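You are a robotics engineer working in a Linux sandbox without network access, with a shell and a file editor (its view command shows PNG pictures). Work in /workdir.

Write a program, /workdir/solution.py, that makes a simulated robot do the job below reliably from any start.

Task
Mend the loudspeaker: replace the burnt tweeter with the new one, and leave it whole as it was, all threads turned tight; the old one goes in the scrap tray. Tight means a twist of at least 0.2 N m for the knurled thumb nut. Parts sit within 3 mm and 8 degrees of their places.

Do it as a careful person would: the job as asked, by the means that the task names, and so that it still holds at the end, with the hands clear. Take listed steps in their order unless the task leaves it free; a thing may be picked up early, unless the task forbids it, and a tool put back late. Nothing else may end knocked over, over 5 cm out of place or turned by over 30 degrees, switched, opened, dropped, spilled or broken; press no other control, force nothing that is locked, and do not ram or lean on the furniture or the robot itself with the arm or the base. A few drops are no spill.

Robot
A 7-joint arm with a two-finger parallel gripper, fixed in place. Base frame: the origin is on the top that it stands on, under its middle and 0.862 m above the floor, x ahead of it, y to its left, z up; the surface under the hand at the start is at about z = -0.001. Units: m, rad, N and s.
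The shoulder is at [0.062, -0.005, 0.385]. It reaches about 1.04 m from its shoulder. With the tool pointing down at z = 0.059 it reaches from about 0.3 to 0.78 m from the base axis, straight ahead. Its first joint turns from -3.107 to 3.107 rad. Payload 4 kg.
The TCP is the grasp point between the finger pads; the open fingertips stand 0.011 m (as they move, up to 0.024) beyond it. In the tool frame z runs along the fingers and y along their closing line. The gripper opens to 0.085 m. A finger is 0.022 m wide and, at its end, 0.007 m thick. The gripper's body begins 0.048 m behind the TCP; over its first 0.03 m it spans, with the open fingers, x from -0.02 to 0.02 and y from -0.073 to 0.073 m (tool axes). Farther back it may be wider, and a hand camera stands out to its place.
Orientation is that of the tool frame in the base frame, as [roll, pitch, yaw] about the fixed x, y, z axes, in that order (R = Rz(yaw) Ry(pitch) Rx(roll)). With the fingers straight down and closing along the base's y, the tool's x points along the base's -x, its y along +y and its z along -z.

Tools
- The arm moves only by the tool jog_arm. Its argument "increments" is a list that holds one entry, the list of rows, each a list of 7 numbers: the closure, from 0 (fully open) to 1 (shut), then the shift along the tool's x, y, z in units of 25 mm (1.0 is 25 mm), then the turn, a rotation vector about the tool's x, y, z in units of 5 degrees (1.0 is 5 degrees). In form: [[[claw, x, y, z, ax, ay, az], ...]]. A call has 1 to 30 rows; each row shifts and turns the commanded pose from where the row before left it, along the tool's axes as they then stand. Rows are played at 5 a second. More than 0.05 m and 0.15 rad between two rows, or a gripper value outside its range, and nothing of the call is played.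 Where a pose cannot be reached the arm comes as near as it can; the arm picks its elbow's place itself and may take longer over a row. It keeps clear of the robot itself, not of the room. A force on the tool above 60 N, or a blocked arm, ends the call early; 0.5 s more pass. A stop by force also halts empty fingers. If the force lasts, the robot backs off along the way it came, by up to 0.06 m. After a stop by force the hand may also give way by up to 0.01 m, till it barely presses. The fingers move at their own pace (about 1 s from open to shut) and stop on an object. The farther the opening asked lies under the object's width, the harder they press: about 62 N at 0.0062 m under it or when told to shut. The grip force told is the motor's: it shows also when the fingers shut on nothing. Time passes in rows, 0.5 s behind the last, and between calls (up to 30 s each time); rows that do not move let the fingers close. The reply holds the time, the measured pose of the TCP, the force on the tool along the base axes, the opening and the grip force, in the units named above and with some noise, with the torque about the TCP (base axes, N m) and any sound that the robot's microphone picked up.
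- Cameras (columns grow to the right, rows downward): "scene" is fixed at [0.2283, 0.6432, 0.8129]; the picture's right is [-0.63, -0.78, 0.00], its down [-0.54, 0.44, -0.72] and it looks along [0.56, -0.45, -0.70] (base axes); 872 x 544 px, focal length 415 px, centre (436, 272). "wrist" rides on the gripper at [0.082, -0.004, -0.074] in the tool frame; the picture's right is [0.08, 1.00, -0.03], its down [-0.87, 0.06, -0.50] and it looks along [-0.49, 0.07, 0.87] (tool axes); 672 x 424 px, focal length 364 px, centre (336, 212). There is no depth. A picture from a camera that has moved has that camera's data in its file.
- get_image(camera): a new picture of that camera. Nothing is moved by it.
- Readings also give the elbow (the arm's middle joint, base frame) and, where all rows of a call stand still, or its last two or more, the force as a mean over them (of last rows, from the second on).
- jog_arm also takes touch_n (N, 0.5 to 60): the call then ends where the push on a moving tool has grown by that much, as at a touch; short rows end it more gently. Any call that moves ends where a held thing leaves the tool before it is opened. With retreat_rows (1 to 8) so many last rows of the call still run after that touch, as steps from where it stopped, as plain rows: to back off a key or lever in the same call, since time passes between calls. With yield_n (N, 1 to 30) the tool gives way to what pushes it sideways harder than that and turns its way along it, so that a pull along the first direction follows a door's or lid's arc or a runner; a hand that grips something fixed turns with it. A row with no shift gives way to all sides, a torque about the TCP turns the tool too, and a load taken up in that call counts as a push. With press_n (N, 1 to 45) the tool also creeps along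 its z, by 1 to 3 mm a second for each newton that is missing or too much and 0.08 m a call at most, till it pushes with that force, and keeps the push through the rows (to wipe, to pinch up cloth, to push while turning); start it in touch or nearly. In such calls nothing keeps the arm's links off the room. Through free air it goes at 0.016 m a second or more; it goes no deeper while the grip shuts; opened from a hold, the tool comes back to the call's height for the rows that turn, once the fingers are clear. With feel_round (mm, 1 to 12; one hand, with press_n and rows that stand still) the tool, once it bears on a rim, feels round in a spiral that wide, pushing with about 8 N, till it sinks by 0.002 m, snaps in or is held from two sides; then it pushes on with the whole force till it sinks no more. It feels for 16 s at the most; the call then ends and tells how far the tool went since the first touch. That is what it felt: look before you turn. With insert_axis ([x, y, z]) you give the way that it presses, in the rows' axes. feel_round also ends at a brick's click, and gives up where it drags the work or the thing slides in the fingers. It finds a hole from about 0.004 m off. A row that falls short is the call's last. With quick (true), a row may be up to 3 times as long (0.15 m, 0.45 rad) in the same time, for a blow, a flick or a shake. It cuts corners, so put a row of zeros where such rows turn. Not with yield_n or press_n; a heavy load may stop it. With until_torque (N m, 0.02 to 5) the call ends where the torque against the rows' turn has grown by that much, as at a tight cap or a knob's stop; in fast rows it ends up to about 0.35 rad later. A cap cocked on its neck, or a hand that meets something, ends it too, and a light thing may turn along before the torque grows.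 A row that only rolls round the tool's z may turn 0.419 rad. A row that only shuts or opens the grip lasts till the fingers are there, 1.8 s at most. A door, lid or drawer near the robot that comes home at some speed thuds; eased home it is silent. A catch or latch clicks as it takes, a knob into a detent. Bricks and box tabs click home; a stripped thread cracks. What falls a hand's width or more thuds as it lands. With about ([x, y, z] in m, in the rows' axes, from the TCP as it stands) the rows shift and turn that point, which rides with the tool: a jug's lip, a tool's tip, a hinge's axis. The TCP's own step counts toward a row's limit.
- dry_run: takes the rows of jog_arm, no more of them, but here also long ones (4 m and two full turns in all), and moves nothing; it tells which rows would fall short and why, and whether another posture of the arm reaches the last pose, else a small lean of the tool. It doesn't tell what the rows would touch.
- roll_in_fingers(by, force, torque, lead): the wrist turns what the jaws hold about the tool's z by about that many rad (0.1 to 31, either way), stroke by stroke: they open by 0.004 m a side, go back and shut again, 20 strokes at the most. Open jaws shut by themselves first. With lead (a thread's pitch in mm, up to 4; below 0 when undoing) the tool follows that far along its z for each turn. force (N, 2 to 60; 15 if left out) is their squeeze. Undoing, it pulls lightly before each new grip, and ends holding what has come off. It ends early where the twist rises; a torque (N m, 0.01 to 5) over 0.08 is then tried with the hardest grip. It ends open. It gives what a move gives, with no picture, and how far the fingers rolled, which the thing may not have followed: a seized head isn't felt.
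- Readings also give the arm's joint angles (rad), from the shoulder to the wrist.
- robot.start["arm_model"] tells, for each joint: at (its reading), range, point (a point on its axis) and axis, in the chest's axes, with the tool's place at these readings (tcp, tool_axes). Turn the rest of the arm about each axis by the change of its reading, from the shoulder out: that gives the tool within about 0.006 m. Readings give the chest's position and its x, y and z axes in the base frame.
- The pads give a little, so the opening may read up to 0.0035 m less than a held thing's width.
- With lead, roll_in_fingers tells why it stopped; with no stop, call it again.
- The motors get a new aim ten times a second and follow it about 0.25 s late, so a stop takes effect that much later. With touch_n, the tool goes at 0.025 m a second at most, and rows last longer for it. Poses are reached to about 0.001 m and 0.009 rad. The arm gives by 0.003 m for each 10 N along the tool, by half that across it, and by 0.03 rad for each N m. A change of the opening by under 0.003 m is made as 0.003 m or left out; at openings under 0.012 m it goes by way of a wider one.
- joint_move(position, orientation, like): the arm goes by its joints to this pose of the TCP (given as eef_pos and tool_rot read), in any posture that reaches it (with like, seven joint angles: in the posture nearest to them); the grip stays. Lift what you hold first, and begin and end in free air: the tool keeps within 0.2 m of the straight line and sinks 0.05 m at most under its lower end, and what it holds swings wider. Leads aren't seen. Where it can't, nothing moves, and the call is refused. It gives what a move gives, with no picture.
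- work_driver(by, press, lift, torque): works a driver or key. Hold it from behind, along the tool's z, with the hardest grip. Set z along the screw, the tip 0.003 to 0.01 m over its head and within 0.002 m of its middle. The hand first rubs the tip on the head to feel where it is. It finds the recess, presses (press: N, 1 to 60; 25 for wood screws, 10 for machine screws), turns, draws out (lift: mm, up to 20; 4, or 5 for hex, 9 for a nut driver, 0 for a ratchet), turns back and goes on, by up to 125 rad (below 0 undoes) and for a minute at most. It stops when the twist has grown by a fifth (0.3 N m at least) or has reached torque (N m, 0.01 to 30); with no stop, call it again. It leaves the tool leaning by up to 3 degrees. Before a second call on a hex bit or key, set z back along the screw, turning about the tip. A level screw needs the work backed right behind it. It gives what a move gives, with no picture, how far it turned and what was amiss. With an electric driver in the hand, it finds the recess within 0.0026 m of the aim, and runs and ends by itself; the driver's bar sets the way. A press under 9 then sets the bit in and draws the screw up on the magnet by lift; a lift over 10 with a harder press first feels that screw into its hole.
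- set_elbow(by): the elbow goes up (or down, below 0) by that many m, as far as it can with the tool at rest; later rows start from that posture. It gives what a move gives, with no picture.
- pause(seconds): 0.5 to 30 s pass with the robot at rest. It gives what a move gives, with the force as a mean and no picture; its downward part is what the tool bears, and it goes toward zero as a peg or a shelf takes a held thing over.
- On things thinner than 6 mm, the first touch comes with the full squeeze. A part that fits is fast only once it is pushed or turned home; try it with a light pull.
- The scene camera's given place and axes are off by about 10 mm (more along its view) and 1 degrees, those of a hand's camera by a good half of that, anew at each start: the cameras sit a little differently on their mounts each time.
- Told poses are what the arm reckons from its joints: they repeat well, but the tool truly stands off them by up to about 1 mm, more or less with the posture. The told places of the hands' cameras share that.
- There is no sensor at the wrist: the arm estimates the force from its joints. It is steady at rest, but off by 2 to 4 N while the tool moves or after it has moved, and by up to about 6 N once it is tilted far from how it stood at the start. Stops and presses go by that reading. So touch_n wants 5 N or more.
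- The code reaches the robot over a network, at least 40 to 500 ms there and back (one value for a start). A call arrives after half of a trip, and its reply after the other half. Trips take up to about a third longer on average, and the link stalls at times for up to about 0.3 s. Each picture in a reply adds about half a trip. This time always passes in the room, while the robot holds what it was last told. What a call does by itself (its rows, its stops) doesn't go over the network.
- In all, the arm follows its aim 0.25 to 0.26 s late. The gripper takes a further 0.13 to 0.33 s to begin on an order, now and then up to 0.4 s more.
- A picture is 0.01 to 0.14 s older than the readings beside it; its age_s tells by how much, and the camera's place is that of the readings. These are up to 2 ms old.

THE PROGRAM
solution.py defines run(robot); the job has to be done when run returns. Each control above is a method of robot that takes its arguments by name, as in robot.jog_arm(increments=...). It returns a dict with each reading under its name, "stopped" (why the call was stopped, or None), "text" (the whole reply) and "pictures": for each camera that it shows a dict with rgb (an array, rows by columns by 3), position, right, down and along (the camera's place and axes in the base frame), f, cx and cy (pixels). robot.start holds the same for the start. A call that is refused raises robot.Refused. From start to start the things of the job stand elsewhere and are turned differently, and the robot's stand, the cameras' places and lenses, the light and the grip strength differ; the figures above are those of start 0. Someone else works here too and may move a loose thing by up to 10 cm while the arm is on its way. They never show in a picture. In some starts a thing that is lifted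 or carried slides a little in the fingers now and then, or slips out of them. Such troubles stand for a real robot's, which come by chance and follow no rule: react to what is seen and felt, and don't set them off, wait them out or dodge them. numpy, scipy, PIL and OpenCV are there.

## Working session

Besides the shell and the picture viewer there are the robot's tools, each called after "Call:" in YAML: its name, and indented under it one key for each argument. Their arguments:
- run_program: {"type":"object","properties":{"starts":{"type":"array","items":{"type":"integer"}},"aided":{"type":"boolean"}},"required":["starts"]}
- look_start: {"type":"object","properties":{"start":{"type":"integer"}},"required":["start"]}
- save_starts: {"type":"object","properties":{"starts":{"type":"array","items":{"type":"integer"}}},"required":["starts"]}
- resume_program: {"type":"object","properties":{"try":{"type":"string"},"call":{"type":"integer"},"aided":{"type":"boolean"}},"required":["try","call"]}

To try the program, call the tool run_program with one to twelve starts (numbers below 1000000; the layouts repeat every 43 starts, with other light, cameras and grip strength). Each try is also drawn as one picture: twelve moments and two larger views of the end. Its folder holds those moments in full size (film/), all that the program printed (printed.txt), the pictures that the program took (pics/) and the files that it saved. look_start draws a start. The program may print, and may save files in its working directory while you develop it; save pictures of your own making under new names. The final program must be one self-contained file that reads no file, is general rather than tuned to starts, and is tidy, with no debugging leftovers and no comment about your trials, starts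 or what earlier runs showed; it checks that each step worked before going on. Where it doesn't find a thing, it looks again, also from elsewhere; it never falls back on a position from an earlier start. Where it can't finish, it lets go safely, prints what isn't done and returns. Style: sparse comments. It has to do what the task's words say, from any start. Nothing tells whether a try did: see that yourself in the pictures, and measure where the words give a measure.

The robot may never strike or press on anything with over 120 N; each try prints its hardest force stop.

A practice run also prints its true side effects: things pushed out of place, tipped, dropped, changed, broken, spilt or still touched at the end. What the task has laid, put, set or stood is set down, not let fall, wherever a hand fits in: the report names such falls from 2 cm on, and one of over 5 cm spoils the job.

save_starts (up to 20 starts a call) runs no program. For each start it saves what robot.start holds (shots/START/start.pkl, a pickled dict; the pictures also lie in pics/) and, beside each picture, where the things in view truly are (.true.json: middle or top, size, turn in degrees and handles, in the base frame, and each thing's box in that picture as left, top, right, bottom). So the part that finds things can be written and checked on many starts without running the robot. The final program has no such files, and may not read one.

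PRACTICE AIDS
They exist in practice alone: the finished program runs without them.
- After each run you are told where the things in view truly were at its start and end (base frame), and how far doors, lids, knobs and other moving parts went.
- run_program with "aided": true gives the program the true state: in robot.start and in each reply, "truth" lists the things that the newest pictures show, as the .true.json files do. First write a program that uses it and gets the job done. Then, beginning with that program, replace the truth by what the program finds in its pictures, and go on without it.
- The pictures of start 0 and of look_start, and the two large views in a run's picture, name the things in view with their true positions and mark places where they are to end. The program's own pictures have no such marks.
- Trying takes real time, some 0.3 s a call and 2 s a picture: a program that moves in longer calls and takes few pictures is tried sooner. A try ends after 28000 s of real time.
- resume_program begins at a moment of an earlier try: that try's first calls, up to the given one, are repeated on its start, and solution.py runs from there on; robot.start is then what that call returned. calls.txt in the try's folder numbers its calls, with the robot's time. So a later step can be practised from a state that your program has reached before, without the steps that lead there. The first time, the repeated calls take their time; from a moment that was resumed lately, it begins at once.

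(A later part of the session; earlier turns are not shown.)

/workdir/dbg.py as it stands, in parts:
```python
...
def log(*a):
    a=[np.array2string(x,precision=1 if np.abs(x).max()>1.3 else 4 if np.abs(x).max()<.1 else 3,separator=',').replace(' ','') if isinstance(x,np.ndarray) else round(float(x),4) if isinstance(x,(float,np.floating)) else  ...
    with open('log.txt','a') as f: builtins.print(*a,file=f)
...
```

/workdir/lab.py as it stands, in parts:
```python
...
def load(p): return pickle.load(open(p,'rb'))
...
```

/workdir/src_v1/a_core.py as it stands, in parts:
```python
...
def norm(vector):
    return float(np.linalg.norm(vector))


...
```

```bash
cd /workdir && cat src/g_job.py; cat dbg.py
```

```text
SWEEP = 2.5
# A nut's bottom stands this many mm over the baffle when tight and when just free, some THREAD rad apart.
NUT_SEATED, NUT_LOOSE, THREAD = 12.3, 15.4, 36


class Repair(Bench):
    def __init__(self, robot):
        super().__init__(robot)
        self.turned = [THREAD, THREAD]

    def grasp(self, part, lean=0.0):
        """The tool's pose on a part whose x axis lies along the pads."""
        dip = 0.011 * abs(np.sin(lean))
        height = max(part.tips * self.scale[2], part.ledge * self.scale[2] + dip + 0.0008)
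        facing = rot([0, -lean, 0]) @ rot_z(np.pi) @ DOWN
        return Pose(UP * height - facing[:, 2] * fingertip(part.width * self.scale[0]), facing)

    def opening(self, part, play=0.014):
        return min(part.width * self.scale[0] + play, 0.085)

    def awkwardness(self, tool, points, obstacles):
        hand = self.hand
        cost = 0.02 * abs(hand.twist(tool)) + 5 * max(abs(hand.twist(tool)) - 2.2, 0)
        cost += 300 * sum(max(0.012 - hand.slack(pose), 0) for pose in (tool, tool.at_height(self.clear)))
        places = tool(points)
        margin = np.where(points[:, 2] > -0.02, 0.005, 0.015)
        gaps = [places[:, 2] - self.board, *(thing.distance(places, self.scale) for thing in obstacles)]
        return cost + 200 * sum(max(np.max(margin - gap), 0) for gap in gaps)

    def stance(self, part, pose, grip):
        """The handiest way round to hold the part at this pose: its cost, and the turn about the part's axis."""
        headings = np.arange(0, 2 * np.pi, 0.1 if part.round else np.pi)
        obstacles = self.others(part)
        if self.tray.beside(pose.p, self.scale) < 0:
            obstacles.remove(self.tray)
        points = hand_points(self.opening(part))
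        turns = [Pose(R=rot_z(heading)) for heading in headings]
        options = [(self.awkwardness(pose * turn * grip, points, obstacles), turn) for turn in turns]
        return min(options, key=lambda option: option[0])

    def plan_grip(self, part, target):
        """The grip that leans least, of those that suit both ends of the way."""
        best = (np.inf, None)
        for lean in sorted(np.arange(-0.6, 0.61, 0.1), key=abs):
            cost = abs(lean) * (1 if part in (self.old, self.new) else 10)
            if cost < best[0]:
                grip = self.grasp(part, lean)
                cost += sum(self.stance(part, pose, grip)[0] for pose in (part.pose, target))
                best = min(best, (cost, grip), key=lambda option: option[0])
        log('grip', part.name, best[0], 'lean', np.arcsin(best[1].R[0, 2]))
        return best[1]

    def creep(self, target, within, force):
        """Goes down toward the target by touch; True if it came within that height of it."""
        for _ in range(3):
            height = self.hand.tool.p[2]
            self.hand.go(target, step=0.002, touch_n=force)
            if self.hand.tool.p[2] - target.p[2] < within:
                return True
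            if height - self.hand.tool.p[2] < 0.001:
                break
        return False

    def close_on(self, part, tool):
        hand = self.hand
        hand.jaws(self.opening(part))
        hand.go(tool.moved(0.024 * UP))
        if not self.creep(tool, 0.002, 8):
            raise Trouble(f"the fingers met something at the {part.name}")
        hand.jaws(0)
        if not self.holding(part):
            raise Trouble(f"the fingers missed the {part.name}")

    def find_again(self, part):
        self.follow_cabinet(self.look(self.cabinet.pose.p, 0.2))
        self.search(part, [part.pose.p, *sorted(self.ends(), key=lambda place: norm(place - part.pose.p))])

    def pick(self, part, target):
        """Lifts the part, unless it is found at target() already."""
        for _ in range(3):
            grip = self.plan_grip(part, target())
            turn = self.stance(part, part.pose, grip)[1]
            self.hand.claw = 0.3 if part.round and self.cabinet.beside(part.pose.p, self.scale) > 0 else 0.0
            self.travel((part.pose * turn * grip).moved(0.045 * UP))
            pose = self.track(self.snap(), part, part.pose)
            if pose:
                part.pose = pose
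                if norm(pose.p - target().p) > 0.0025 or pose.tilt > 0.05:
                    self.close_on(part, pose * turn * grip)
                    self.lift(part, pose * turn)
                return
            self.find_again(part)
        raise Trouble(f"the {part.name} does not stay in place")

    def lift(self, part, frame):
        hand = self.hand
        offset = hand.tool.inv()(frame.p)
        self.grip = Pose(hand.tool(offset * [1, 0, 1]), frame.R).inv() * hand.tool
        if not hand.go(hand.aim.moved(0.026 * UP), step=0.004, touch_n=12) or not self.holding(part):
            raise Trouble(f"the {part.name} did not come up")
        self.held = part

    def put(self, target, rim):
        """Sets the held part down at target(), which lies by so many mm under a rim that it has to pass."""
        hand, part = self.hand, self.held
        fitted = self.cabinet.beside(target().p, self.scale) < 0
        for _ in range(4):
            grip = self.grip
            turn = self.stance(part, target(), grip)[1]
            self.travel((target() * turn * grip).moved(0.032 * UP))
            view = self.snap()
            if self.grip is grip and not (fitted and self.follow_cabinet(view)):
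                break
        else:
            raise Trouble(f"the {part.name} could not be lined up")
        tool = target() * turn * grip
        hand.go(tool.moved((rim * self.scale[2] + 0.006) * UP))
        if not self.creep(tool.moved(-0.006 * UP), 0.009, 5) and fitted and rim and self.holding(part):
            hand.feel_round()
        log('put', part.name, (hand.tool.p - tool.p) * 1000)
        if hand.tool.p[2] - tool.p[2] > (0.003 if fitted and rim else 0.005) or not self.holding(part):
            raise Trouble(f"the {part.name} did not go down into place")
        part.pose = Pose([*(hand.tool * grip.inv()).p[:2], target().p[2]], target().R)

    def let_go(self):
        hand, part = self.hand, self.held
        hand.jaws(self.opening(part))
        self.held = None
        hand.go(hand.aim.moved(0.045 * UP), step=0.01)
        pose = self.track(self.snap(), part, part.pose)
        if not pose or norm(pose.p - part.pose.p) > 0.004:
            raise Trouble(f"the {part.name} is not where it was set down")

    def carry(self, part, target, rim=0):
        if not self.held:
            self.pick(part, target)
        if self.held:
            self.put(target, rim)
            self.let_go()

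    def back_off(self):
        hand = self.hand
        if not (self.held and self.holding(self.held)):
            self.held = None
            hand.jaws(min(hand.width + 0.01, 0.085))
        hand.go(hand.aim.at_height(max(hand.aim.p[2], self.clear)), step=0.01)

    def give_up(self):
        """Sets down what is held where it was taken from, and leaves the hand clear."""
        hand = self.hand
        self.back_off()
        if self.held:
            part, self.held = self.held, None
            tool = part.pose * self.stance(part, part.pose, self.grip)[1] * self.grip
            hand.go(tool.at_height(hand.aim.p[2]))
            hand.go(tool.moved(-0.005 * UP), step=0.003, touch_n=6)
            self.back_off()

    def persist(self, action, *arguments):
        for _ in range(7):
            try:
                return action(*arguments)
            except Trouble as trouble:
                log('TROUBLE', trouble)
                self.back_off()
        return action(*arguments)

    def on_stud(self, index):
        """Where a nut sits on its stud, by how far it has been turned on."""
        height = np.interp(self.turned[index], (0, THREAD), (NUT_LOOSE, NUT_SEATED))
        return self.studs[index].pose.moved(UP * height * self.scale[2])

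    def at_nut(self, index, twist):
        place = self.on_stud(index).p + self.grasp(self.nuts[index]).p
        return Pose(place, self.hand.facing(place, twist))

    def take_nut(self, index, near):
        """Grips a nut on its stud, the fingers clear of the tweeter and the wrist near that twist."""
        for _ in range(3):
            across = self.cabinet.pose.yaw + np.pi / 2 - self.hand.bearing(self.on_stud(index).p)
            twist = near + wrap(across - near, np.pi)
            self.hand.claw = 0.3
            self.travel(self.at_nut(index, twist).moved(0.04 * UP))
            if not self.follow_cabinet(self.snap()):
                self.nuts[index].pose = self.on_stud(index)
                return self.close_on(self.nuts[index], self.at_nut(index, twist))
        raise Trouble("the loudspeaker does not stay in place")

    def wind_back(self, index, twist):
        hand = self.hand
        hand.jaws(self.opening(self.nuts[index], 0.007))
        hand.go(self.at_nut(index, hand.twist()))
        hand.roll(hand.twist() - twist)

    def pinch(self, index):
        self.hand.jaws(0)
        if not self.holding(self.nuts[index]):
            raise Trouble("the thumb nut is not between the fingers")

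    def turn_nut(self, index, angle, **options):
        twist = self.hand.twist()
        free = self.hand.roll(angle, **options)
        self.turned[index] = max(self.turned[index] + twist - self.hand.twist(), 0.1)
        self.nuts[index].pose = self.on_stud(index)
        return free

    def leave_nut(self, index):
        self.hand.jaws(self.opening(self.nuts[index], 0.007))
        self.hand.go(self.hand.aim.moved(0.03 * UP), step=0.015)

    def comes_free(self):
        """Tries the gripped nut with a light pull."""
        hand = self.hand
        start, force, height = hand.aim, hand.rest()[2], hand.tool.p[2]
        hand.go(start.moved(0.0035 * UP), step=0.002)
        pull, lag = force - hand.rest()[2], height + 0.0035 - hand.tool.p[2]
        log('pull', pull, lag)
        hand.go(start)
        return pull + lag / 0.0004 < 4.5

    def unscrew(self, index):
        hand, nut = self.hand, self.nuts[index]
        self.take_nut(index, -0.8)
        for _ in range(14):
            self.turn_nut(index, hand.twist() - SWEEP)
            if self.turned[index] < 1 and self.comes_free():
                self.turned[index] = 0
                return self.lift(nut, hand.tool * self.grasp(nut).inv())
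            self.wind_back(index, -SWEEP)
            self.pinch(index)
        raise Trouble("a thumb nut does not come off")

    def take_nut_off(self, index):
        if self.turned[index]:
            self.unscrew(index)
        self.carry(self.nuts[index], lambda: self.on_cabinet(52, 55 - 110 * index, 0))

    def bracket_spot(self):
        places, bare = self.bare_board()
        grip = self.grasp(self.bracket)
        options = []
        for yaw in self.cabinet.pose.yaw + np.arange(0, np.pi, np.pi / 12):
            reach = np.abs(lattice(0, 0.09, 0.003) @ rot_z(yaw))[..., :2] - self.bracket.half * self.scale[0]
            footprint = (reach.max(-1) < 0.006).astype(np.float32)
            cover = cv2.filter2D(np.float32(bare), -1, footprint / footprint.sum(), borderType=cv2.BORDER_CONSTANT)
            for row, column in 3 * np.argwhere(cover[::3, ::3] > 0.8):
                cost = 20 * (1 - cover[row, column]) + norm(places[row, column] - self.cabinet.pose.p)
                options.append((cost, Pose(places[row, column], rot_z(yaw))))
        best = (9, None)
        for cost, pose in sorted(options, key=lambda option: option[0]):
            if cost < best[0]:
                total = cost + self.stance(self.bracket, pose, grip)[0]
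                best = min(best, (total, pose), key=lambda option: option[0])
        show_bare(self, places, bare, best)
        if not best[1]:
            raise Trouble("there is no room to lay the bracket down")
        return best[1]

    def take_bracket_off(self):
        spot = self.bracket_spot()
        self.carry(self.bracket, lambda: spot)

    def in_tray(self):
        return self.tray.pose.moved(UP * (0.004 - self.old.bottom * self.scale[2]))

    def scrap_old(self):
        self.find_tray()
        self.carry(self.old, self.in_tray, 20)
        self.find_tray()
        if self.tray.beside(self.old.pose.p, self.scale) > -0.025:
            raise Trouble("the burnt tweeter is not in the tray")

    def fit_new(self):
        self.carry(self.new, lambda: self.on_cabinet(0, 0, 0), 14)

    def fit_bracket(self):
        self.carry(self.bracket, self.bracket_seat, 20)

    def run_down(self, index, until):
        """Turns the gripped nut on till it has made that angle, or comes to bear."""
        hand = self.hand
        while self.turned[index] < until:
            if hand.twist() < -1:
                self.wind_back(index, SWEEP)
                self.pinch(index)
            pace = 0.41 if self.turned[index] < 24 else 0.22
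            if not self.turn_nut(index, hand.twist() + SWEEP, turn=pace, sink=0.0008, until_torque=0.5):
                return

    def start_nut(self, index):
        if not self.turned[index]:
            self.carry(self.nuts[index], lambda: self.on_stud(index), 8)
        self.take_nut(index, 0.8)
        self.run_down(index, 27)
        self.leave_nut(index)

    def tighten(self, index):
        """Turns a nut on by a stroke or two, the last of it by feel; gives the twist that it then stands."""
        hand = self.hand
        self.take_nut(index, 0.8)
        self.run_down(index, max(self.turned[index] + 3, 30))
        self.wind_back(index, max(hand.twist(), 0))
        idle, twists = [], []
        for _ in range(4):
            hand.roll(0.07)
            idle.append(hand.torque[2])
        self.pinch(index)
        while len(twists) < 6 or len(twists) < 20 and 0.15 < np.median(twists[-6:]) < 0.55:
            self.turn_nut(index, 0.07)
            twists.append(hand.torque[2] - np.median(idle))
        log('twist', index, self.turned[index], np.array(twists), np.array(idle), np.median(twists[-6:]))
        self.leave_nut(index)
        return np.median(twists[-6:])

    def tighten_nuts(self):
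        """The bracket rocks on the tweeter, so the nuts are drawn up in turns."""
        tight = 0
        for visit in range(16):
            tight = tight + 1 if self.persist(self.tighten, visit % 2) >= 0.28 else 0
            if tight == 3:
                return
        raise Trouble("the thumb nuts do not come tight")

    def inspect(self):
        for twist in (0, 1.2, -1.2):
            view = self.look(self.cabinet.pose.p, 0.2, twist)
            if self.follow_cabinet(view):
                continue
            seats = (self.bracket_seat(), self.on_stud(0), self.on_stud(1))
            poses = [self.track(view, part, seat) for part, seat in zip((self.bracket, *self.nuts), seats)]
            in_place = all(pose and norm(pose.p - seat.p) < 0.003 for pose, seat in zip(poses, seats))
            if in_place and self.looks_right(view, self.new, self.cabinet.pose):
                return
        raise Trouble("the loudspeaker does not look whole")


def run(robot):
    robot = Spy(robot)
    job = Repair(robot)
    robot.job = job
    steps = [
        ("finding the loudspeaker", job.persist, job.find_cabinet),
        ("finding the new tweeter", job.persist, job.find_new),
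        ("finding the scrap tray", job.persist, job.find_tray),
        ("taking the first thumb nut off", job.persist, job.take_nut_off, 0),
        ("taking the second thumb nut off", job.persist, job.take_nut_off, 1),
        ("taking the bracket off", job.persist, job.take_bracket_off),
        ("putting the burnt tweeter in the tray", job.persist, job.scrap_old),
        ("fitting the new tweeter", job.persist, job.fit_new),
        ("fitting the bracket", job.persist, job.fit_bracket),
        ("fitting the first thumb nut", job.persist, job.start_nut, 0),
        ("fitting the second thumb nut", job.persist, job.start_nut, 1),
        ("tightening the thumb nuts", job.tighten_nuts),
        ("the last check", job.inspect),
    ]
    steps = STEPS(job, steps)
    for number, (_, step, *arguments) in enumerate(steps):
        try:
            log('STEP', _)
            step(*arguments)
        except (Trouble, Lost, robot.Refused) as trouble:
            job.give_up()
            print(f"Stopped: {trouble}. Not done: {', '.join(name for name, *_ in steps[number:])}.")
            return
    print("The new tweeter is fitted, the thumb nuts are tight, and the burnt tweeter is in the tray.")

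import builtins, pickle
np.set_printoptions(precision=4,suppress=True,linewidth=200)
def log(*a):
    a=[np.array2string(x,precision=1 if np.abs(x).max()>1.3 else 4 if np.abs(x).max()<.1 else 3,separator=',').replace(' ','') if isinstance(x,np.ndarray) else round(float(x),4) if isinstance(x,(float,np.floating)) else x for x in a]
    with open('log.txt','a') as f: builtins.print(*a,file=f)
def thing(d,k): return [t for t in d.get('truth',[]) if k in t['name']]
def err(job,part,pose):
    T=thing(job.robot.img,{'cabinet':'bookshelf'}.get(part.name,part.name))
    if not T: return ''
    c=pose((part.middle+[0,0,{'cabinet':-43.5,'scrap tray':4}.get(part.name,(part.top+part.bottom)/2)])*job.scale)
    t=min(T,key=lambda t:norm(c-t.get('centre',t.get('top'))))
    e=(c-t.get('centre',t.get('top')))*1000
    return 'ERR %.1f %.1f %.1f'%tuple(e)+(' yaw %.1f'%np.degrees(wrap(pose.yaw-np.radians(t['yaw']),np.pi/2)) if not part.round else '')+(' tilt %s'%t['tilt'] if t.get('tilt') else '')
def show_bare(job,places,bare,best):
    im=np.dstack([bare*200]*3).astype(np.uint8)
    for th,po in [(t,t.pose) for t in job.others()]+([(job.bracket,best[1])] if best[1] else []):
        cv2.polylines(im,[cv2.convexHull(((th.hull(job.scale,po)-places[0,0])[:,:2]/.003).astype(np.int32))],True,(0,0,255))
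    cv2.imwrite('bare.png',im[::-1]);log('spot',best[0],best[1] and best[1].p)
def STEPS(job,steps): return steps
class Spy:
    def __init__(s,r):
        s.r=r; s.start=r.start; s.Refused=r.Refused; s.n=0; s.last=r.start; s.img={}; s.job=None; pickle.dump(r.start,open('start.pkl','wb'))
    def __getattr__(s,name):
        def call(**k):
            d=getattr(s.r,name)(**k); s.n+=1
            if name=='get_image':
                s.img=d;j=s.job;P=lambda p:p and (p.p,p.R)
                st=j and dict(mount=P(j.mount),scale=j.scale,board=j.board,clear=j.clear,poses=[P(t.pose) for t in j.things],held=j.held and j.things.index(j.held),grip=P(j.grip),colour=getattr(j,'board_colour',None),tray=j.tray.half)
                pickle.dump({**d,'job':st,'state':{k:v for k,v in s.last.items() if k not in('pictures','truth')}},open('p%03d.pkl'%s.n,'wb'))
                log(s.n,'PIC',' | '.join(f"{t['name'][:5]} {t.get('centre',t.get('top'))} {t['yaw']:.0f} {t.get('tilt','')}" for t in d.get('truth',[]) if any(k in t['name'] for k in ('nut','tweeter','bookshelf','scrap'))))
            elif 'eef_pos' in d:
                s.last=d
                ex={a:b for a,b in d.items() if not a.startswith('stopped') and a not in('text','truth','pictures','chest axes','chest position','elbow','clock','eef_pos','tool_rot','ft_force','wrist_torque','gripper_width','gripper_force','joint angles','stopped','mean force',"joints allow a turn about the tool's z of")}
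                log(s.n,d['clock'],name[:4],len(k['increments'][0]) if 'increments' in k else '',' '.join(f'{a[:5]}={b}' for a,b in k.items() if a!='increments'),d['eef_pos'],'F',d.get('mean force',d['ft_force']),'Tz',d['wrist_torque'][2],'w',d['gripper_width'],d['gripper_force'],'j3/7',d['joint angles'][2],d['joint angles'][6],(d['stopped'] or '')[:70],ex or '')
            return d
        return call
```

```bash
cd /workdir && cat lab.py t4.py t5.py t6.py sm.py lg.py; ls runs
```

```text
import pickle,json,glob,sys
for f in sorted(glob.glob('/workdir/src/*.py')): exec(open(f).read())
np.set_printoptions(precision=4,suppress=True,linewidth=200)
from mont import mont
def load(p): return pickle.load(open(p,'rb'))
def toolof(st): return Pose(st['eef_pos'],Rotation.from_euler('xyz',st['tool_rot']).as_matrix())
def crop(v,c,half,edges=None,zoom=5,gamma=.55):
    u=v.project(np.array(c));x0,y0=int(u[0]-half),int(u[1]-half)
    im=(255*(v.rgb/255)**gamma).astype(np.uint8)[...,::-1]
    M=np.array([[zoom,0,-x0*zoom],[0,zoom,-y0*zoom]],float)
    im=cv2.warpAffine(im,M,(int(2*half*zoom),)*2,flags=cv2.INTER_CUBIC)
    if edges is not None:
        ok=shows(edges,np.sum(unit(v.camera.p-edges[:,:3])*edges[:,3:6],1))
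        for p in v.project(edges[ok,:3]): cv2.circle(im,(int(round((p[0]-x0)*zoom)),int(round((p[1]-y0)*zoom))),1,(0,255,0),-1)
    return im
def pic(run,n):
    d=load(f'runs/{run}/p{n:03d}.pkl');j=d['job'];v=View(d['pictures']['wrist'],Pose(*j['mount']))
    v.tool=toolof(d['state']);v.width=d['state']['gripper_width']
    for piece in fingers(v.width): v.hide(v.tool(piece))
    v.d=d;v.job=j;v.scale=j['scale'];return v
def tr(v,k): return [t for t in v.d['truth'] if k in t['name']]
LOG=[]
def log(*a): LOG.append(a)
def err(*a): return ''
def bench(v):
    b=Repair.__new__(Repair);class_=type('H',(),{});b.hand=class_();b.hand.tool=v.tool;b.hand.width=v.width
    j=v.job;b.scale=j['scale'];b.board=j['board'];b.clear=j['clear']
    b.cabinet = Part("cabinet", BAFFLE, (120, 75), 0, -110, 0, middle=68)
    b.studs = [Part("stud", None, (3, 3), 3, 0, 24) for _ in range(2)];b.nuts = [thumb_nut(), thumb_nut()];b.bracket = clamp_bracket()
    b.old, b.new = burnt_tweeter(), new_tweeter();b.tray = Part("scrap tray", None, j['tray'], 0, 0, 25)
    b.things = [b.cabinet, *b.studs, *b.nuts, b.bracket, b.old, b.new, b.tray]
    for t,p in zip(b.things,j['poses']): t.pose=p and Pose(*p)
    b.held=b.things[j['held']] if j['held'] else None;b.grip=j['grip'] and Pose(*j['grip']);b.board_colour=j['colour']
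    return b
from lab import *
import os,re
def cases(runs,pat):
    out=[]
    for r in runs:
        n=0
        for l in open(f'runs/{r}/log.txt'):
            m=re.match(r'(\d+) PIC',l)
            if m:n=int(m[1])
            if re.match(pat,l): out.append((r,n))
    return out
if __name__=='__main__':
  for name in('new','burnt'):
    V=[]
    for r,n in cases(['016_start0','016_start5','016_start23','016_start28'],f'(track|inhand) {name}')[:200]:
        v=pic(r,n);t=tr(v,name+' t')
        if not t or t[0].get('tilt') or sum(1 for a in V if a[3]==r)>7: continue
        c=np.array(t[0]['centre']);u=v.project(c)
        if norm(v.camera.p-c)>.26 or not(60<u[0]<600 and 60<u[1]<360): continue
        sc=v.scale.copy()
        V.append((v,Pose(c-UP*4*sc[2]),sc,r))
    P0=np.array([26,0,18.7,20.4,12,14,17.3,20.4])
    def outl(P):
        d=circle([0,0,P[5]],P[4],DARK if name=='new' else ANY);d[:,3:6]*=-1
        return [circle([0,0,P[1]],P[0],ANY,NEAR),circle([0,0,P[3]],P[2],ANY,FAR),circle([0,0,P[3]],P[2],ANY,NEAR),d,circle([0,0,P[7]],P[6],ANY)]
    P=P0.copy();X=np.zeros((len(V),3))
    for reach in (6,4,3,2,2):
        F=[find_edges(v,v.camera,placed(p.moved(x),sc,np.concatenate(outl(P))),reach) for (v,p,sc,_),x in zip(V,X)]
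        def res(z,split=False):
            P=z[:8];X=z[8:].reshape(-1,3)/1000;o=np.concatenate(outl(P))
            R=[np.sum((v.project(placed(p.moved(x),sc,o)[i,:3])-px)*nr,1) for (v,p,sc,_),x,(i,px,nr,_) in zip(V,X,F)]
            return R if split else np.r_[np.concatenate(R),z[8:]*1.5,(P-P0)/2]
        z=least_squares(res,np.r_[P,X.ravel()*1000],loss='cauchy',f_scale=.7).x;P=z[:8];X=z[8:].reshape(-1,3)/1000
    print(name,len(V),P.round(2))
    for (v,p,sc,r),x,f,R in zip(V,X,F,res(z,True)):
        print(r,(x*1000).round(1),'inc %2.0f'%np.degrees(np.arccos(unit(v.camera.p-p.p)[2])),[int(np.sum((f[0]//40==k)&(abs(R)<1.2))) for k in range(5)])
from t4 import *
import time
R90=Pose(R=rot_z(np.pi/2))
for r,n in cases(['016_start0','016_start5','016_start23'],'inhand')[:42]:
    v=pic(r,n);b=bench(v);g=b.grip;t0=time.time();b.check_grip(v);a=LOG[-1] if LOG[-1][0]=='inhand' else LOG[-2]
    # fake slide
    b.grip=Pose([.003,0,.002],rot([0,.12,0]))*g;g2=b.grip;b.check_grip(v);e=g*b.grip.inv()
    c=LOG[-1] if LOG[-1][0]=='inhand' else LOG[-2]
    print(r[4:],n,a[1][:5],a[2].round(1),a[3].round(1),a[4],'| fake:',c[4],b.grip is not g2,(e.p*1000).round(1),np.degrees(rotvec(e.R))[1].round(1),'%.2f'%(time.time()-t0))
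from t4 import *
for pat,k in (('thumb',3),('burnt',6),('new',7),('cabinet',0)):
  out=[]
  for r in ['016_start0','016_start5','016_start23']:
    for r,n in cases([r],'track '+pat):
        if n>{'016_start0':999,'016_start5':317,'016_start23':235}[r]: continue
        v=pic(r,n);b=bench(v);p=b.things[k]
        if k==3: p=min(b.nuts,key=lambda t:norm(t.pose.p-v.tool.p))
        if not p.pose: continue
        if b.held: v.hide(b.held.hull(b.scale*1.08,v.tool*b.grip.inv()))
        b.track(v,p,p.pose);out.append(f'{n}:{LOG[-1][5][2:]}')
  print(pat,' '.join(out))
import sys,re,glob
for d in sorted(glob.glob(f'runs/{sys.argv[1]}_start*'),key=lambda s:int(s.split('start')[1])):
    n=0;t=0;ev=[];puts=[];tw=[];pulls=[];step='';qs={};gf=0
    for l in open(d+'/log.txt'):
        l=l.strip();m=re.match(r'(\d+) (\S+)',l)
        if m:
            n=int(m[1])
            if m[2]!='PIC':
                t=float(m[2]);g=re.search(r' w \S+ (\S+)',l);gf=max(gf,float(g[1]))
            if 'left the tool' in l: ev.append(f'{n}:SLIP')
            if 'heard' in l: ev.append(f'{n}:'+re.search(r"heard': '([^']*)",l)[1])
            if 'feel_' in l: ev.append(f'{n}:feel'+('' if 'sank' in l else 'X'))
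            if 'out of reach' in l: ev.append(f'{n}:reach')
        elif l.startswith('STEP'): step=l[5:]
        elif re.match('TROUBLE|SLID|RESYNC',l): ev.append(f'{n}:'+l.replace('TROUBLE the ','')[:44])
        elif l.startswith('put'): puts.append('%.1f'%float(l.split(',')[-1][:-1]))
        elif l.startswith('twist'): a=l.split();tw.append('%s:%.0f/%.2f'%(a[1],float(a[2]),float(a[-1])))
        elif l.startswith('pull'): a=l.split();pulls.append('%.0f'%(float(a[1])+float(a[2])/.0004))
        elif l.startswith('track'):
            q=float(re.search(r' q (\S+)',l)[1])
            if q<.75: ev.append(f'{n}:{l[6:11]}q{q}')
    print(f"== {d.split('start')[1]} {t:.0f}s {n}c F{gf:.0f} [{step[:25] if 'last' not in step else 'end'}] put",*puts,'| pull',*pulls,'| tw',*tw)
    if ev: print('   ','; '.join(ev)[:700])
import sys,re,glob
d=sorted(glob.glob('runs/*'))[-1] if sys.argv[1]=='-' else glob.glob(f'runs/{sys.argv[1]}')[0]
a,b=(int(sys.argv[2]),int(sys.argv[3])) if len(sys.argv)>2 else (0,9999)
seen=set();n=0
for l in open(d+'/log.txt'):
    l=l.strip();m=re.match(r'(\d+) ',l)
    if m: n=int(m[1])
    if ' PIC' in l:
        it=l.split('PIC')[1].strip().split(' | ');l=f'{n} PIC '+'|'.join(i for i in it if i not in seen);seen=set(it)
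    l=re.sub(r'j3/7 \S+ \S+|jog_ |the force on the tool.*','',l).replace(', ',',');l=re.sub(r'(?<![0-9])0\.','.',l)
    if a<=n<=b and not re.match('chest|elbow|joint|clock|eef|tool_|ft_|wrist_|gripper|mean',l): print(l[:230])
004_start0
005_start0
006_start0
007_start23
007_start28
007_start3
007_start31
007_start4
007_start6
008_start0
009_start0
010_start0
011_start0
011_start1
011_start2
012_start0
012_start2
013_start0
013_start1
013_start2
014_start1
014_start2
015_start5
016_start0
016_start23
016_start28
016_start5
017_start10
017_start11
017_start12
017_start13
017_start23
017_start28
017_start5
017_start7
017_start8
017_start9
```

```bash
cd /workdir && cat t7.py mont.py; grep -n "out of reach\|meet" runs/017_start23/log.txt | cut -c1-330
```

```text
from t4 import *
RUNS=[os.path.basename(d) for d in sorted(glob.glob('runs/017*'))]+['016_start0']
def views(name,key,per=9):
    V=[]
    for r in RUNS:
        C=cases([r],f'(track|inhand|examine) {name}');k=0
        for _,n in sorted(set(C)):
            v=pic(r,n);t=tr(v,key)
            if not t or t[0].get('tilt') or k>=per: continue
            c=np.array(t[0]['centre']);u=v.project(c)
            if norm(v.camera.p-c)>.28 or not(40<u[0]<630 and 40<u[1]<360): continue
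            b=bench(v);p=Pose(c-UP*4*v.scale[2]);b.screened(v,p);k+=1
            V.append((v,p,v.scale,r,n))
    return V
if __name__=='__main__':
  M={'new':[(25.9,1,ANY,NEAR),(25.9,3.5,ANY,(-.3,0)),(18.9,21.3,ANY,(-1,-.4)),(18.9,21.3,ANY,(-.4,.3)),(18.9,21.3,ANY,(.3,1)),(12,14.5,LIGHT,(-.5,.45)),(9.8,17.5,LIGHT,(-1,-.5)),(17.3,22,LIGHT,(.58,1))],
   'burnt':[(25.9,1,ANY,NEAR),(25.9,3.5,ANY,(-.3,0)),(18.9,21.3,ANY,(-1,-.4)),(18.9,21.3,WARM,(-.3,0)),(18.9,20,WARM,(0,1)),(12.5,15,ANY,(-.5,.45)),(9.5,16,ANY,(-1,.5)),(17.3,22,DARK,(.1,1))]}
  for name,comp in M.items():
    V=views(name,name+' t');P0=np.array([c[:2] for c in comp],float).ravel();N=len(P0)
    def outl(P): return np.concatenate([circle([0,0,P[2*i+1]],P[2*i],c[2],c[3]) for i,c in enumerate(comp)])
    P=P0.copy();X=np.zeros((len(V),3))
    for reach in (6,4,3,3,3):
        o=outl(P);F=[]
        for i,(v,p,sc,*_) in enumerate(V):
            X[i]=fit([v],lambda x:placed(p.moved(x),sc,o),[.002,.002,.0002],(reach,3),start=X[i])[0]
            F.append(find_edges(v,v.camera,placed(p.moved(X[i]),sc,o),4))
        def res(P,split=False):
            o=outl(P)
            R=[np.sum((v.project(placed(p.moved(x),sc,o)[i,:3])-px)*nr,1) for (v,p,sc,*_),x,(i,px,nr,_) in zip(V,X,F)]
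            return R if split else np.r_[np.concatenate(R),(P-P0)/2]
        P=least_squares(res,P,loss='cauchy',f_scale=.7).x
    R=res(P,True);good=np.zeros((len(V),len(comp)));tot=good.copy()
    for j,((v,p,sc,*_),x,f,r) in enumerate(zip(V,X,F,R)):
        w=.6+.0005*v.f/norm(v.camera.p-p.p)
        for k in range(len(comp)):
            good[j,k]=np.sum((f[0]//40==k)&(abs(r)<w));tot[j,k]=find_edges(v,v.camera,placed(p.moved(x),sc,outl(P)[40*k:40*k+40]),4)[3]
    print(name,len(V),'xyz mean',(X.mean(0)*1000).round(2),'sd',(X.std(0)*1000).round(2))
    for k,c in enumerate(comp): print(c,P[2*k:2*k+2].round(2),'n %d share %.2f'%(tot[:,k].sum(),good[:,k].sum()/max(tot[:,k].sum(),1)))
import sys,cv2,numpy as np
def mont(files,out,cols,scale=1.0,labels=None):
    ims=[]
    for i,f in enumerate(files):
        im=cv2.imread(f) if isinstance(f,str) else f
        im=cv2.resize(im,None,fx=scale,fy=scale,interpolation=cv2.INTER_AREA if scale<1 else cv2.INTER_CUBIC)
        if labels: cv2.putText(im,str(labels[i]),(4,18),0,0.6,(0,255,255),2)
        ims.append(im)
    h=max(i.shape[0] for i in ims);w=max(i.shape[1] for i in ims)
    rows=(len(ims)+cols-1)//cols
    M=np.zeros((rows*h,cols*w,3),np.uint8)
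    for k,im in enumerate(ims):
        M[k//cols*h:k//cols*h+im.shape[0],k%cols*w:k%cols*w+im.shape[1]]=im
    cv2.imwrite(out,M)
48:31 43.7 jog_ 6  [-0.0436, 0.2877, 0.2018] F [-0.4, -1.6, -0.4] Tz -0.06 w 0.0853 0.1 j3/7 -0.559 -0.459  {'out of reach, approached as far as the arm can': "row 4 (row 4: the arm would meet the robot's body; short by 0.022 m and 0.07 rad)"}
49:TROUBLE a move was cut short (out of reach)
78:48 66.8 jog_ 6  [-0.0481, 0.2891, 0.2018] F [-0.3, 0.1, -1.1] Tz 0.12 w 0.0853 0.1 j3/7 -0.576 -0.48  {'out of reach, approached as far as the arm can': "row 4 (row 4: the arm would meet the robot's body; short by 0.026 m and 0.087 rad)"}
79:TROUBLE a move was cut short (out of reach)
168:99 149.7 jog_ 16  [-0.0533, 0.3098, 0.2012] F [-0.8, -0.5, -0.1] Tz -0.04 w 0.0853 0.1 j3/7 -1.925 -1.616  {'out of reach, approached as far as the arm can': "row 14 (row 14: the arm would meet the robot's body; short by 0.009 m and 0.122 rad)"}
169:TROUBLE a move was cut short (out of reach)
241:140 213.0 jog_ 16  [-0.0729, 0.3321, 0.2001] F [-0.8, 0.8, -2.1] Tz 0.09 w 0.0853 0.0 j3/7 -1.375 -1.412  {'out of reach, approached as far as the arm can': "row 14 (row 14: the arm would meet the robot's body; short by 0.003 m and 0.017 rad)"}
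242:TROUBLE a move was cut short (out of reach)
273:157 235.8 jog_ 6  [-0.0446, 0.2875, 0.2015] F [-1.1, -0.4, -0.8] Tz -0.1 w 0.0853 0.1 j3/7 -1.393 -1.222  {'out of reach, approached as far as the arm can': "row 4 (row 4: the arm would meet the robot's body; short by 0.014 m and 0.052 rad)"}
274:TROUBLE a move was cut short (out of reach)
306:175 259.4 jog_ 6  [-0.0442, 0.2886, 0.2008] F [-1.2, -0.5, -0.1] Tz 0.0 w 0.0853 0.1 j3/7 -1.351 -1.19  {'out of reach, approached as far as the arm can': "row 4 (row 4: the arm would meet the robot's body; short by 0.017 m and 0.052 rad)"}
307:TROUBLE a move was cut short (out of reach)
338:192 282.4 jog_ 6  [-0.0467, 0.2878, 0.2015] F [0.8, -0.4, -0.5] Tz 0.04 w 0.0853 0.1 j3/7 -1.323 -1.152  {'out of reach, approached as far as the arm can': "row 4 (row 4: the arm would meet the robot's body; short by 0.019 m and 0.07 rad)"}
339:TROUBLE a move was cut short (out of reach)
```

View /workdir/start0/pics/000_scene.png

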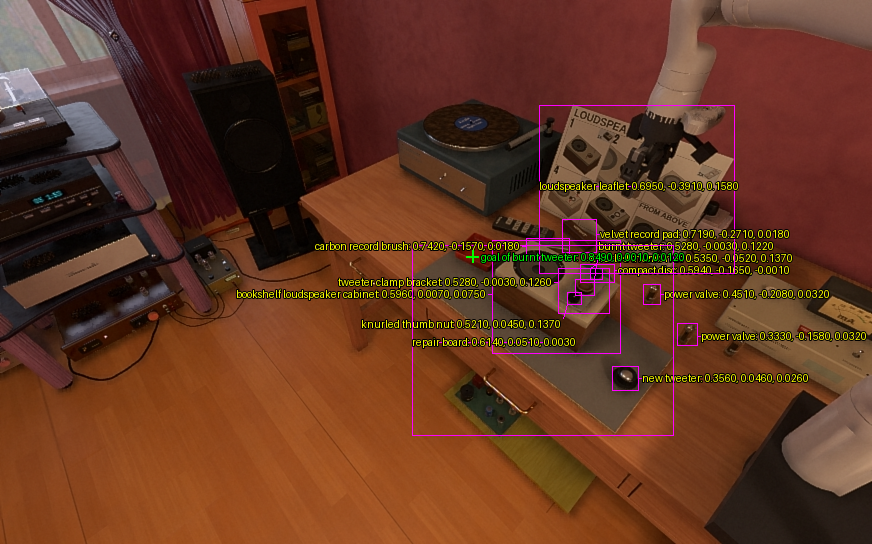

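```bash
cd /workdir && python3 lg.py 017_start23 14 52 | cut -c1-200; sed -n '160,170p' runs/017_start23/log.txt | cut -c1-200; cat kin.py | head -50
```

```text
14 PIC 
15 21.1 13  [.1309,.5516,.2333] F [-.3,-.7,-.5] Tz -.06 w .0853 .1 
16 PIC 
calib [.183,.588,.115] -114.6369 [1.039,1.039,.998] [-.0033,.0006,-.0084] [-.0072,.0035,.0027] .9679
STEP finding the new tweeter
17 24.9 13  [.2483,.659,.1997] F [-.9,-.3,-.4] Tz .14 w .0853 .0 
18 PIC 
sightings new tweeter .88 [.201,.802,.019] .65 [.191,.604,.129]
dome [123.1,99.5,75.6] [29.7,23.7,16.3] [31.9,25.3,17.5]
dome [78.8,44.3,28.2] [104.1,82.7,59.6] [66.9,43.1,26.5]
19 27.4 7  [.1575,.7598,.1847] F [.1,.4,-1.3] Tz .07 w .0853 .0 
20 PIC scrap [.039,.315,.01] 88
21 29.4 6  [.2587,.7469,.1842] F [-1.4,-.1,-.9] Tz .08 w .0853 .1 
22 PIC 
23 31.3 5  [.2108,.7801,.1805] F [.5,.0,-.5] Tz .07 w .0853 .0 
24 PIC 
examine new tweeter [1.2,-.6,2.5] q .60 ERR .9 -.8 1.5
tilted new tweeter 1.5042 q .61 ERR .7 -.8 .6
25 34.9 11  [.0359,.5215,.2001] F [-.1,-.6,1.0] Tz .03 w .0853 .0 
26 PIC 
sightings new tweeter .47 [-.11,.451,.019] .46 [.162,.583,.129] .45 [-.13,.448,.019]
dome [46.8,37.6,26.3] [72.9,44.,26.1] [41.6,31.7,21.2]
dome [32.5,17.6,9.5] [101.5,78.4,54.5] [35.,25.9,19.]
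dome [46.6,37.,26.] [78.4,52.2,30.6] [46.6,36.9,25.8]
dome [127.5,80.5,51.7] [48.2,78.7,36.2] [117.1,78.7,53.4]
27 38.0 10  [.2804,.3895,.1991] F [-.7,-.3,-.7] Tz .15 w .0853 .1 
28 PIC scrap [.039,.315,.01] 88 |scrap [.039,.315,.019] 88 0
sightings new tweeter
29 40.6 8  [.0758,.2853,.2095] F [-.1,.1,-2.3] Tz -.11 w .0853 .0 
30 PIC 
sightings new tweeter .45 [-.105,.376,.019]
dome [101.4,84.2,60.2] [54.9,35.8,19.] [32.,24.8,15.4]
31 43.7 6  [-.0436,.2877,.2018] F [-.4,-1.6,-.4] Tz -.06 w .0853 .1   {'out of reach,approached as far as the arm can': "row 4 (row 4: the arm would meet the robot's body; short by .022 m and .07 rad)
TROUBLE a move was cut short (out of reach)
32 44.5 1  [-.0435,.2879,.2019] F [-.37,-1.52,-.47] Tz -.05 w .0853 .0 
33 45.4 1  [-.0435,.2879,.2019] F [-.37,-1.52,-.47] Tz -.05 w .0853 .0 
34 48.8 14  [.248,.6594,.1996] F [.2,-1.0,.4] Tz .07 w .0853 .1 
35 PIC 
sightings new tweeter .89 [.203,.802,.019] .65 [.191,.604,.129]
dome [128.3,106.7,81.1] [29.6,23.7,15.9] [30.8,24.8,16.7]
dome [74.5,41.6,26.8] [101.6,81.5,56.5] [68.1,40.4,25.6]
36 51.3 7  [.1602,.7612,.1838] F [.0,-.3,-.6] Tz .02 w .0853 .1 
37 PIC scrap [.039,.315,.01] 88
38 53.5 6  [.2607,.7471,.1841] F [.4,-.4,-2.0] Tz .06 w .0853 .0 
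39 PIC 
40 55.5 5  [.2132,.7804,.1795] F [-.1,-.3,.0] Tz .17 w .0853 .0 
41 PIC 
examine new tweeter [-1.3,-.8,1.9] q .64 ERR .8 -.9 .9
tilted new tweeter 1.845 q .61 ERR .5 -1.1 .6
42 59.2 11  [.0349,.522,.1997] F [-.3,.8,-.4] Tz .05 w .0853 .1 
43 PIC 
sightings new tweeter .48 [.162,.583,.129] .46 [-.11,.451,.019] .46 [-.053,.618,.019]
dome [33.,16.9,8.6] [100.7,75.4,55.9] [33.,24.2,15.7]
dome [47.1,37.2,26.2] [73.2,44.1,24.9] [39.7,30.1,20.]
dome [126.5,80.6,52.3] [47.4,77.7,36.3] [116.4,77.2,52.3]
44 62.3 10  [.2802,.3894,.199] F [-.2,.0,-.3] Tz .07 w .0853 .1 
45 PIC scrap [.039,.315,.01] 88 |scrap [.039,.315,.019] 88 0
sightings new tweeter
46 65.0 8  [.0758,.2853,.2092] F [-.3,.7,-.7] Tz .14 w .0853 .0 
47 PIC 
sightings new tweeter .45 [-.112,.376,.019]
dome [89.9,74.7,54.2] [31.8,22.5,12.6] [26.5,20.,12.1]
48 66.8 6  [-.0481,.2891,.2018] F [-.3,.1,-1.1] Tz .12 w .0853 .1   {'out of reach,approached as far as the arm can': "row 4 (row 4: the arm would meet the robot's body; short by .026 m and .087 rad)"
TROUBLE a move was cut short (out of reach)
49 67.6 1  [-.0474,.2892,.2018] F [-.33,.1,-1.18] Tz .11 w .0853 .0 
50 68.5 1  [-.0474,.2892,.2018] F [-.35,.11,-1.18] Tz .11 w .0853 .0 
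51 71.9 14  [.2492,.6587,.2] F [-.4,-.2,-1.2] Tz .05 w .0853 .0 
52 PIC 
sightings new tweeter .88 [.203,.802,.019] .68 [.191,.604,.129]
dome [130.7,108.1,80.9] [31.3,24.8,17.3] [32.1,25.5,18.1]
dome [77.,43.2,27.5] [109.8,84.6,63.3] [74.1,44.4,28.9]
sightings new tweeter
97 145.8 jog_ 8  [0.0541, 0.2841, 0.2086] F [-0.3, 1.2, -1.3] Tz 0.0 w 0.0853 0.0 j3/7 -1.847 -2.909  
98 PIC books [0.153, 0.524, 0.072] 66 0 | new t [0.201, 0.802, 0.024] -61 0 | tweet [0.183, 0.589, 0.123] 66 1 | knurl [0.229, 0.568, 0.135] 123 0 | knurl [0.136, 0.61, 0.134] 66 0 | burnt [0.183, 0.5
sightings new tweeter 0.59 [-0.1,0.416,0.019] 0.48 [-0.11,0.316,0.019] 0.48 [0.078,0.284,0.019]
dome [66.8,54.7,38.4] [37.7,27.1,17.3] [35.1,26.3,17.6]
dome [93.,77.6,55.2] [30.2,23.7,14.6] [30.2,22.5,14.2]
dome [89.4,25.5,16.] [87.6,27.1,17.7] [62.8,16.2,10.7]
dome [81.,62.7,44.3] [53.9,31.,14.9] [66.6,44.8,28.9]
99 149.7 jog_ 16  [-0.0533, 0.3098, 0.2012] F [-0.8, -0.5, -0.1] Tz -0.04 w 0.0853 0.1 j3/7 -1.925 -1.616  {'out of reach, approached as far as the arm can': "row 14 (row 14: the arm would meet the ro
TROUBLE a move was cut short (out of reach)
100 150.5 jog_ 1  [-0.0534, 0.3094, 0.2008] F [-0.57, -0.75, -0.1] Tz -0.04 w 0.0853 0.1 j3/7 -1.925 -1.62  
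from base import *
from scipy.optimize import least_squares
S=pickle.load(open('shots/0/start.pkl','rb')); M=S['arm_model']; C=np.array(S['chest position'])
def fk(q):
    R=np.eye(3);t=np.zeros(3);pts=[]
    for i in range(7):
        p=np.array(M['point'][i]);Ri=Rot.from_rotvec(np.array(M['axis'][i])*(q[i]-M['at'][i])).as_matrix()
        pts.append(R@p+t+C)
        t=t+R@(p-Ri@p);R=R@Ri
    return R@M['tcp']+t+C,R@np.array(M['tool_axes']).T,pts
def ik(p,R):
    lo,hi=np.array(M['range']).T
    az=np.arctan2(p[1],p[0]-.06)
    def f(q):
        pp,RR,_=fk(q);return np.r_[pp-p,.3*Rot.from_matrix(RR@R.T).as_rotvec(),1e-3*q[2]]
    r=least_squares(f,[az,.6,0,1.5,0,1.,0],bounds=(lo,hi));return r.x,np.linalg.norm(r.fun[:6])
if __name__=='__main__':
    print(np.array(fk(np.zeros(7))[2]),fk(np.zeros(7))[:2])
    for z in (.04,.15,.25,.35,.45):
      for lean in (0,.2,.4,.6):
        ok=[r for r in np.arange(.12,1,.02) if ik(np.array([r+.06,0,z]),down(np.pi,-lean))[1]<1e-3]
        print(z,lean,round(min(ok),2),round(max(ok),2),ik(np.array([max(ok)+.06,0,z]),down(np.pi,-lean))[0],ik(np.array([min(ok)+.06,0,z]),down(np.pi,-lean))[0])
```

```bash
cd /workdir && ls runs/017_start23 | grep -v pkl; ls runs/017_start23/film; python3 - <<'E'
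import pickle,glob,re,numpy as np
for d in sorted(glob.glob('runs/017*')):
    J=[float(m[1]) for m in re.finditer(r'j3/7 (\S+)',open(d+'/log.txt').read())]
    E=[pickle.load(open(f,'rb'))['state']['elbow'] for f in sorted(glob.glob(d+'/p*.pkl'))]
    print(d,'j3',J[0],min(J),max(J),J[-1],'elbow z',np.min(np.array(E)[:,2]),E[0][2],E[-1][2])
S=pickle.load(open('runs/017_start23/start.pkl','rb'))
print(S['arm_model']['range'],S['arm_model']['point'][0],S['pictures']['scene']['position'])
E
```

```text
bare.png
calls.txt
film
film.png
log.txt
pics
printed.txt
solution.py
00_0s.png
01_49s.png
02_104s.png
03_151s.png
04_237s.png
05_377s.png
06_577s.png
07_755s.png
08_933s.png
09_1093s.png
10_1348s.png
11_1619s.png
runs/017_start10 j3 -0.084 -1.21 1.395 0.031 elbow z 0.512 0.7911 0.7701
runs/017_start11 j3 0.087 -1.309 1.15 -0.024 elbow z 0.4751 0.784 0.7739
runs/017_start12 j3 0.061 -0.852 0.061 -0.014 elbow z 0.56 0.7891 0.5919
runs/017_start13 j3 -0.653 -0.653 0.501 0.304 elbow z 0.5479 0.785 0.5689
runs/017_start23 j3 -0.302 -1.925 1.166 -0.792 elbow z 0.4159 0.794 0.5389
runs/017_start28 j3 -0.593 -1.143 1.091 -0.661 elbow z 0.5859 0.76 0.7891
runs/017_start5 j3 -0.906 -1.321 1.178 -0.607 elbow z 0.5029 0.7728 0.7369
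runs/017_start7 j3 -0.96 -0.96 0.251 0.239 elbow z 0.5579 0.734 0.565
runs/017_start8 j3 0.51 -1.222 1.257 -0.183 elbow z 0.494 0.7571 0.7699
runs/017_start9 j3 -0.457 -1.253 1.145 0.199 elbow z 0.5148 0.757 0.6899
[[-3.05433, 3.05433], [-2.19911, 2.19911], [-3.05433, 3.05433], [0.03491, 2.53073], [-3.05433, 3.05433], [-2.04204, 2.04204], [-3.05433, 3.05433]] [0.06, 0.0, -0.1283] [0.2202 0.644  0.8073]
```

View /workdir/runs/017_start23/film/03_151s.png

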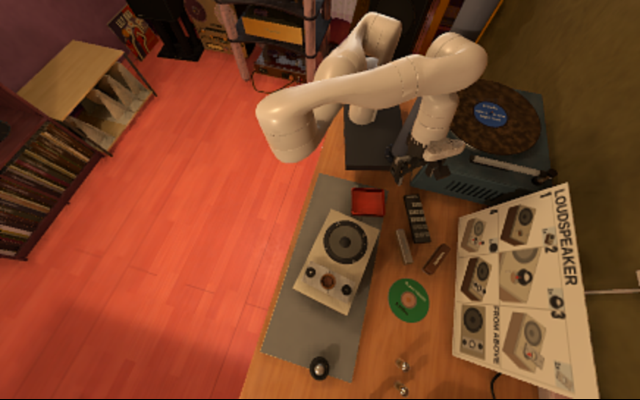

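```bash
cd /workdir && python3 - <<'E'
import json,glob,numpy as np,collections
np.set_printoptions(precision=0,suppress=True,linewidth=200)
D=collections.defaultdict(list)
for s in range(43):
    T=[]
    for f in glob.glob(f'shots/{s}/pics/*.true.json'):
        j=json.load(open(f));T+= j if isinstance(j,list) else j.get('things',j.get('truth',[]))
    g=lambda k:[t for t in T if k in t['name']]
    if not g('burnt') or not g('bookshelf'): continue
    c=g('bookshelf')[0];o=np.array([t for t in g('burnt') if 'goal' not in t['name']][0]['centre']);x=np.array(c.get('centre',c.get('top')))-o;x[2]=0;x/=np.linalg.norm(x);y=np.cross([0,0,1],x)
    for t in T:
        p=np.array(t.get('centre',t.get('top')))
        D[t['name']].append([(p-o)@x,(p-o)@y,p[2],*t.get('size',[0,0,0])])
for k,v in D.items():
    v=np.array(v)*1000;print(k[:28].ljust(28),len(v),'min',v.min(0)[:3],'max',v.max(0)[:3],'|y|min %.0f'%abs(v[:,1]).min(),'size',v[:,3:].mean(0))
E
```

```text
bookshelf loudspeaker cabine 86 min [60. -0. 60.] max [78.  0. 78.] |y|min 0 size [240. 150. 130.]
new tweeter                  86 min [-217. -131.   16.] max [13. 88. 27.] |y|min 1 size [52. 52. 35.]
tweeter clamp bracket        86 min [  0.  -1. 106.] max [  0.   0. 131.] |y|min 0 size [ 56. 128.   8.]
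knurled thumb nut            172 min [ -1. -56. 116.] max [  1.  56. 144.] |y|min 43 size [26. 26. 14.]
burnt tweeter                86 min [  0.   0. 102.] max [  0.   0. 127.] |y|min 0 size [52. 52. 35.]Traceback (most recent call last):
  File "<stdin>", line 15, in <module>
ValueError: setting an array element with a sequence. The requested array has an inhomogeneous shape after 1 dimensions. The detected shape was (82,) + inhomogeneous part.
```

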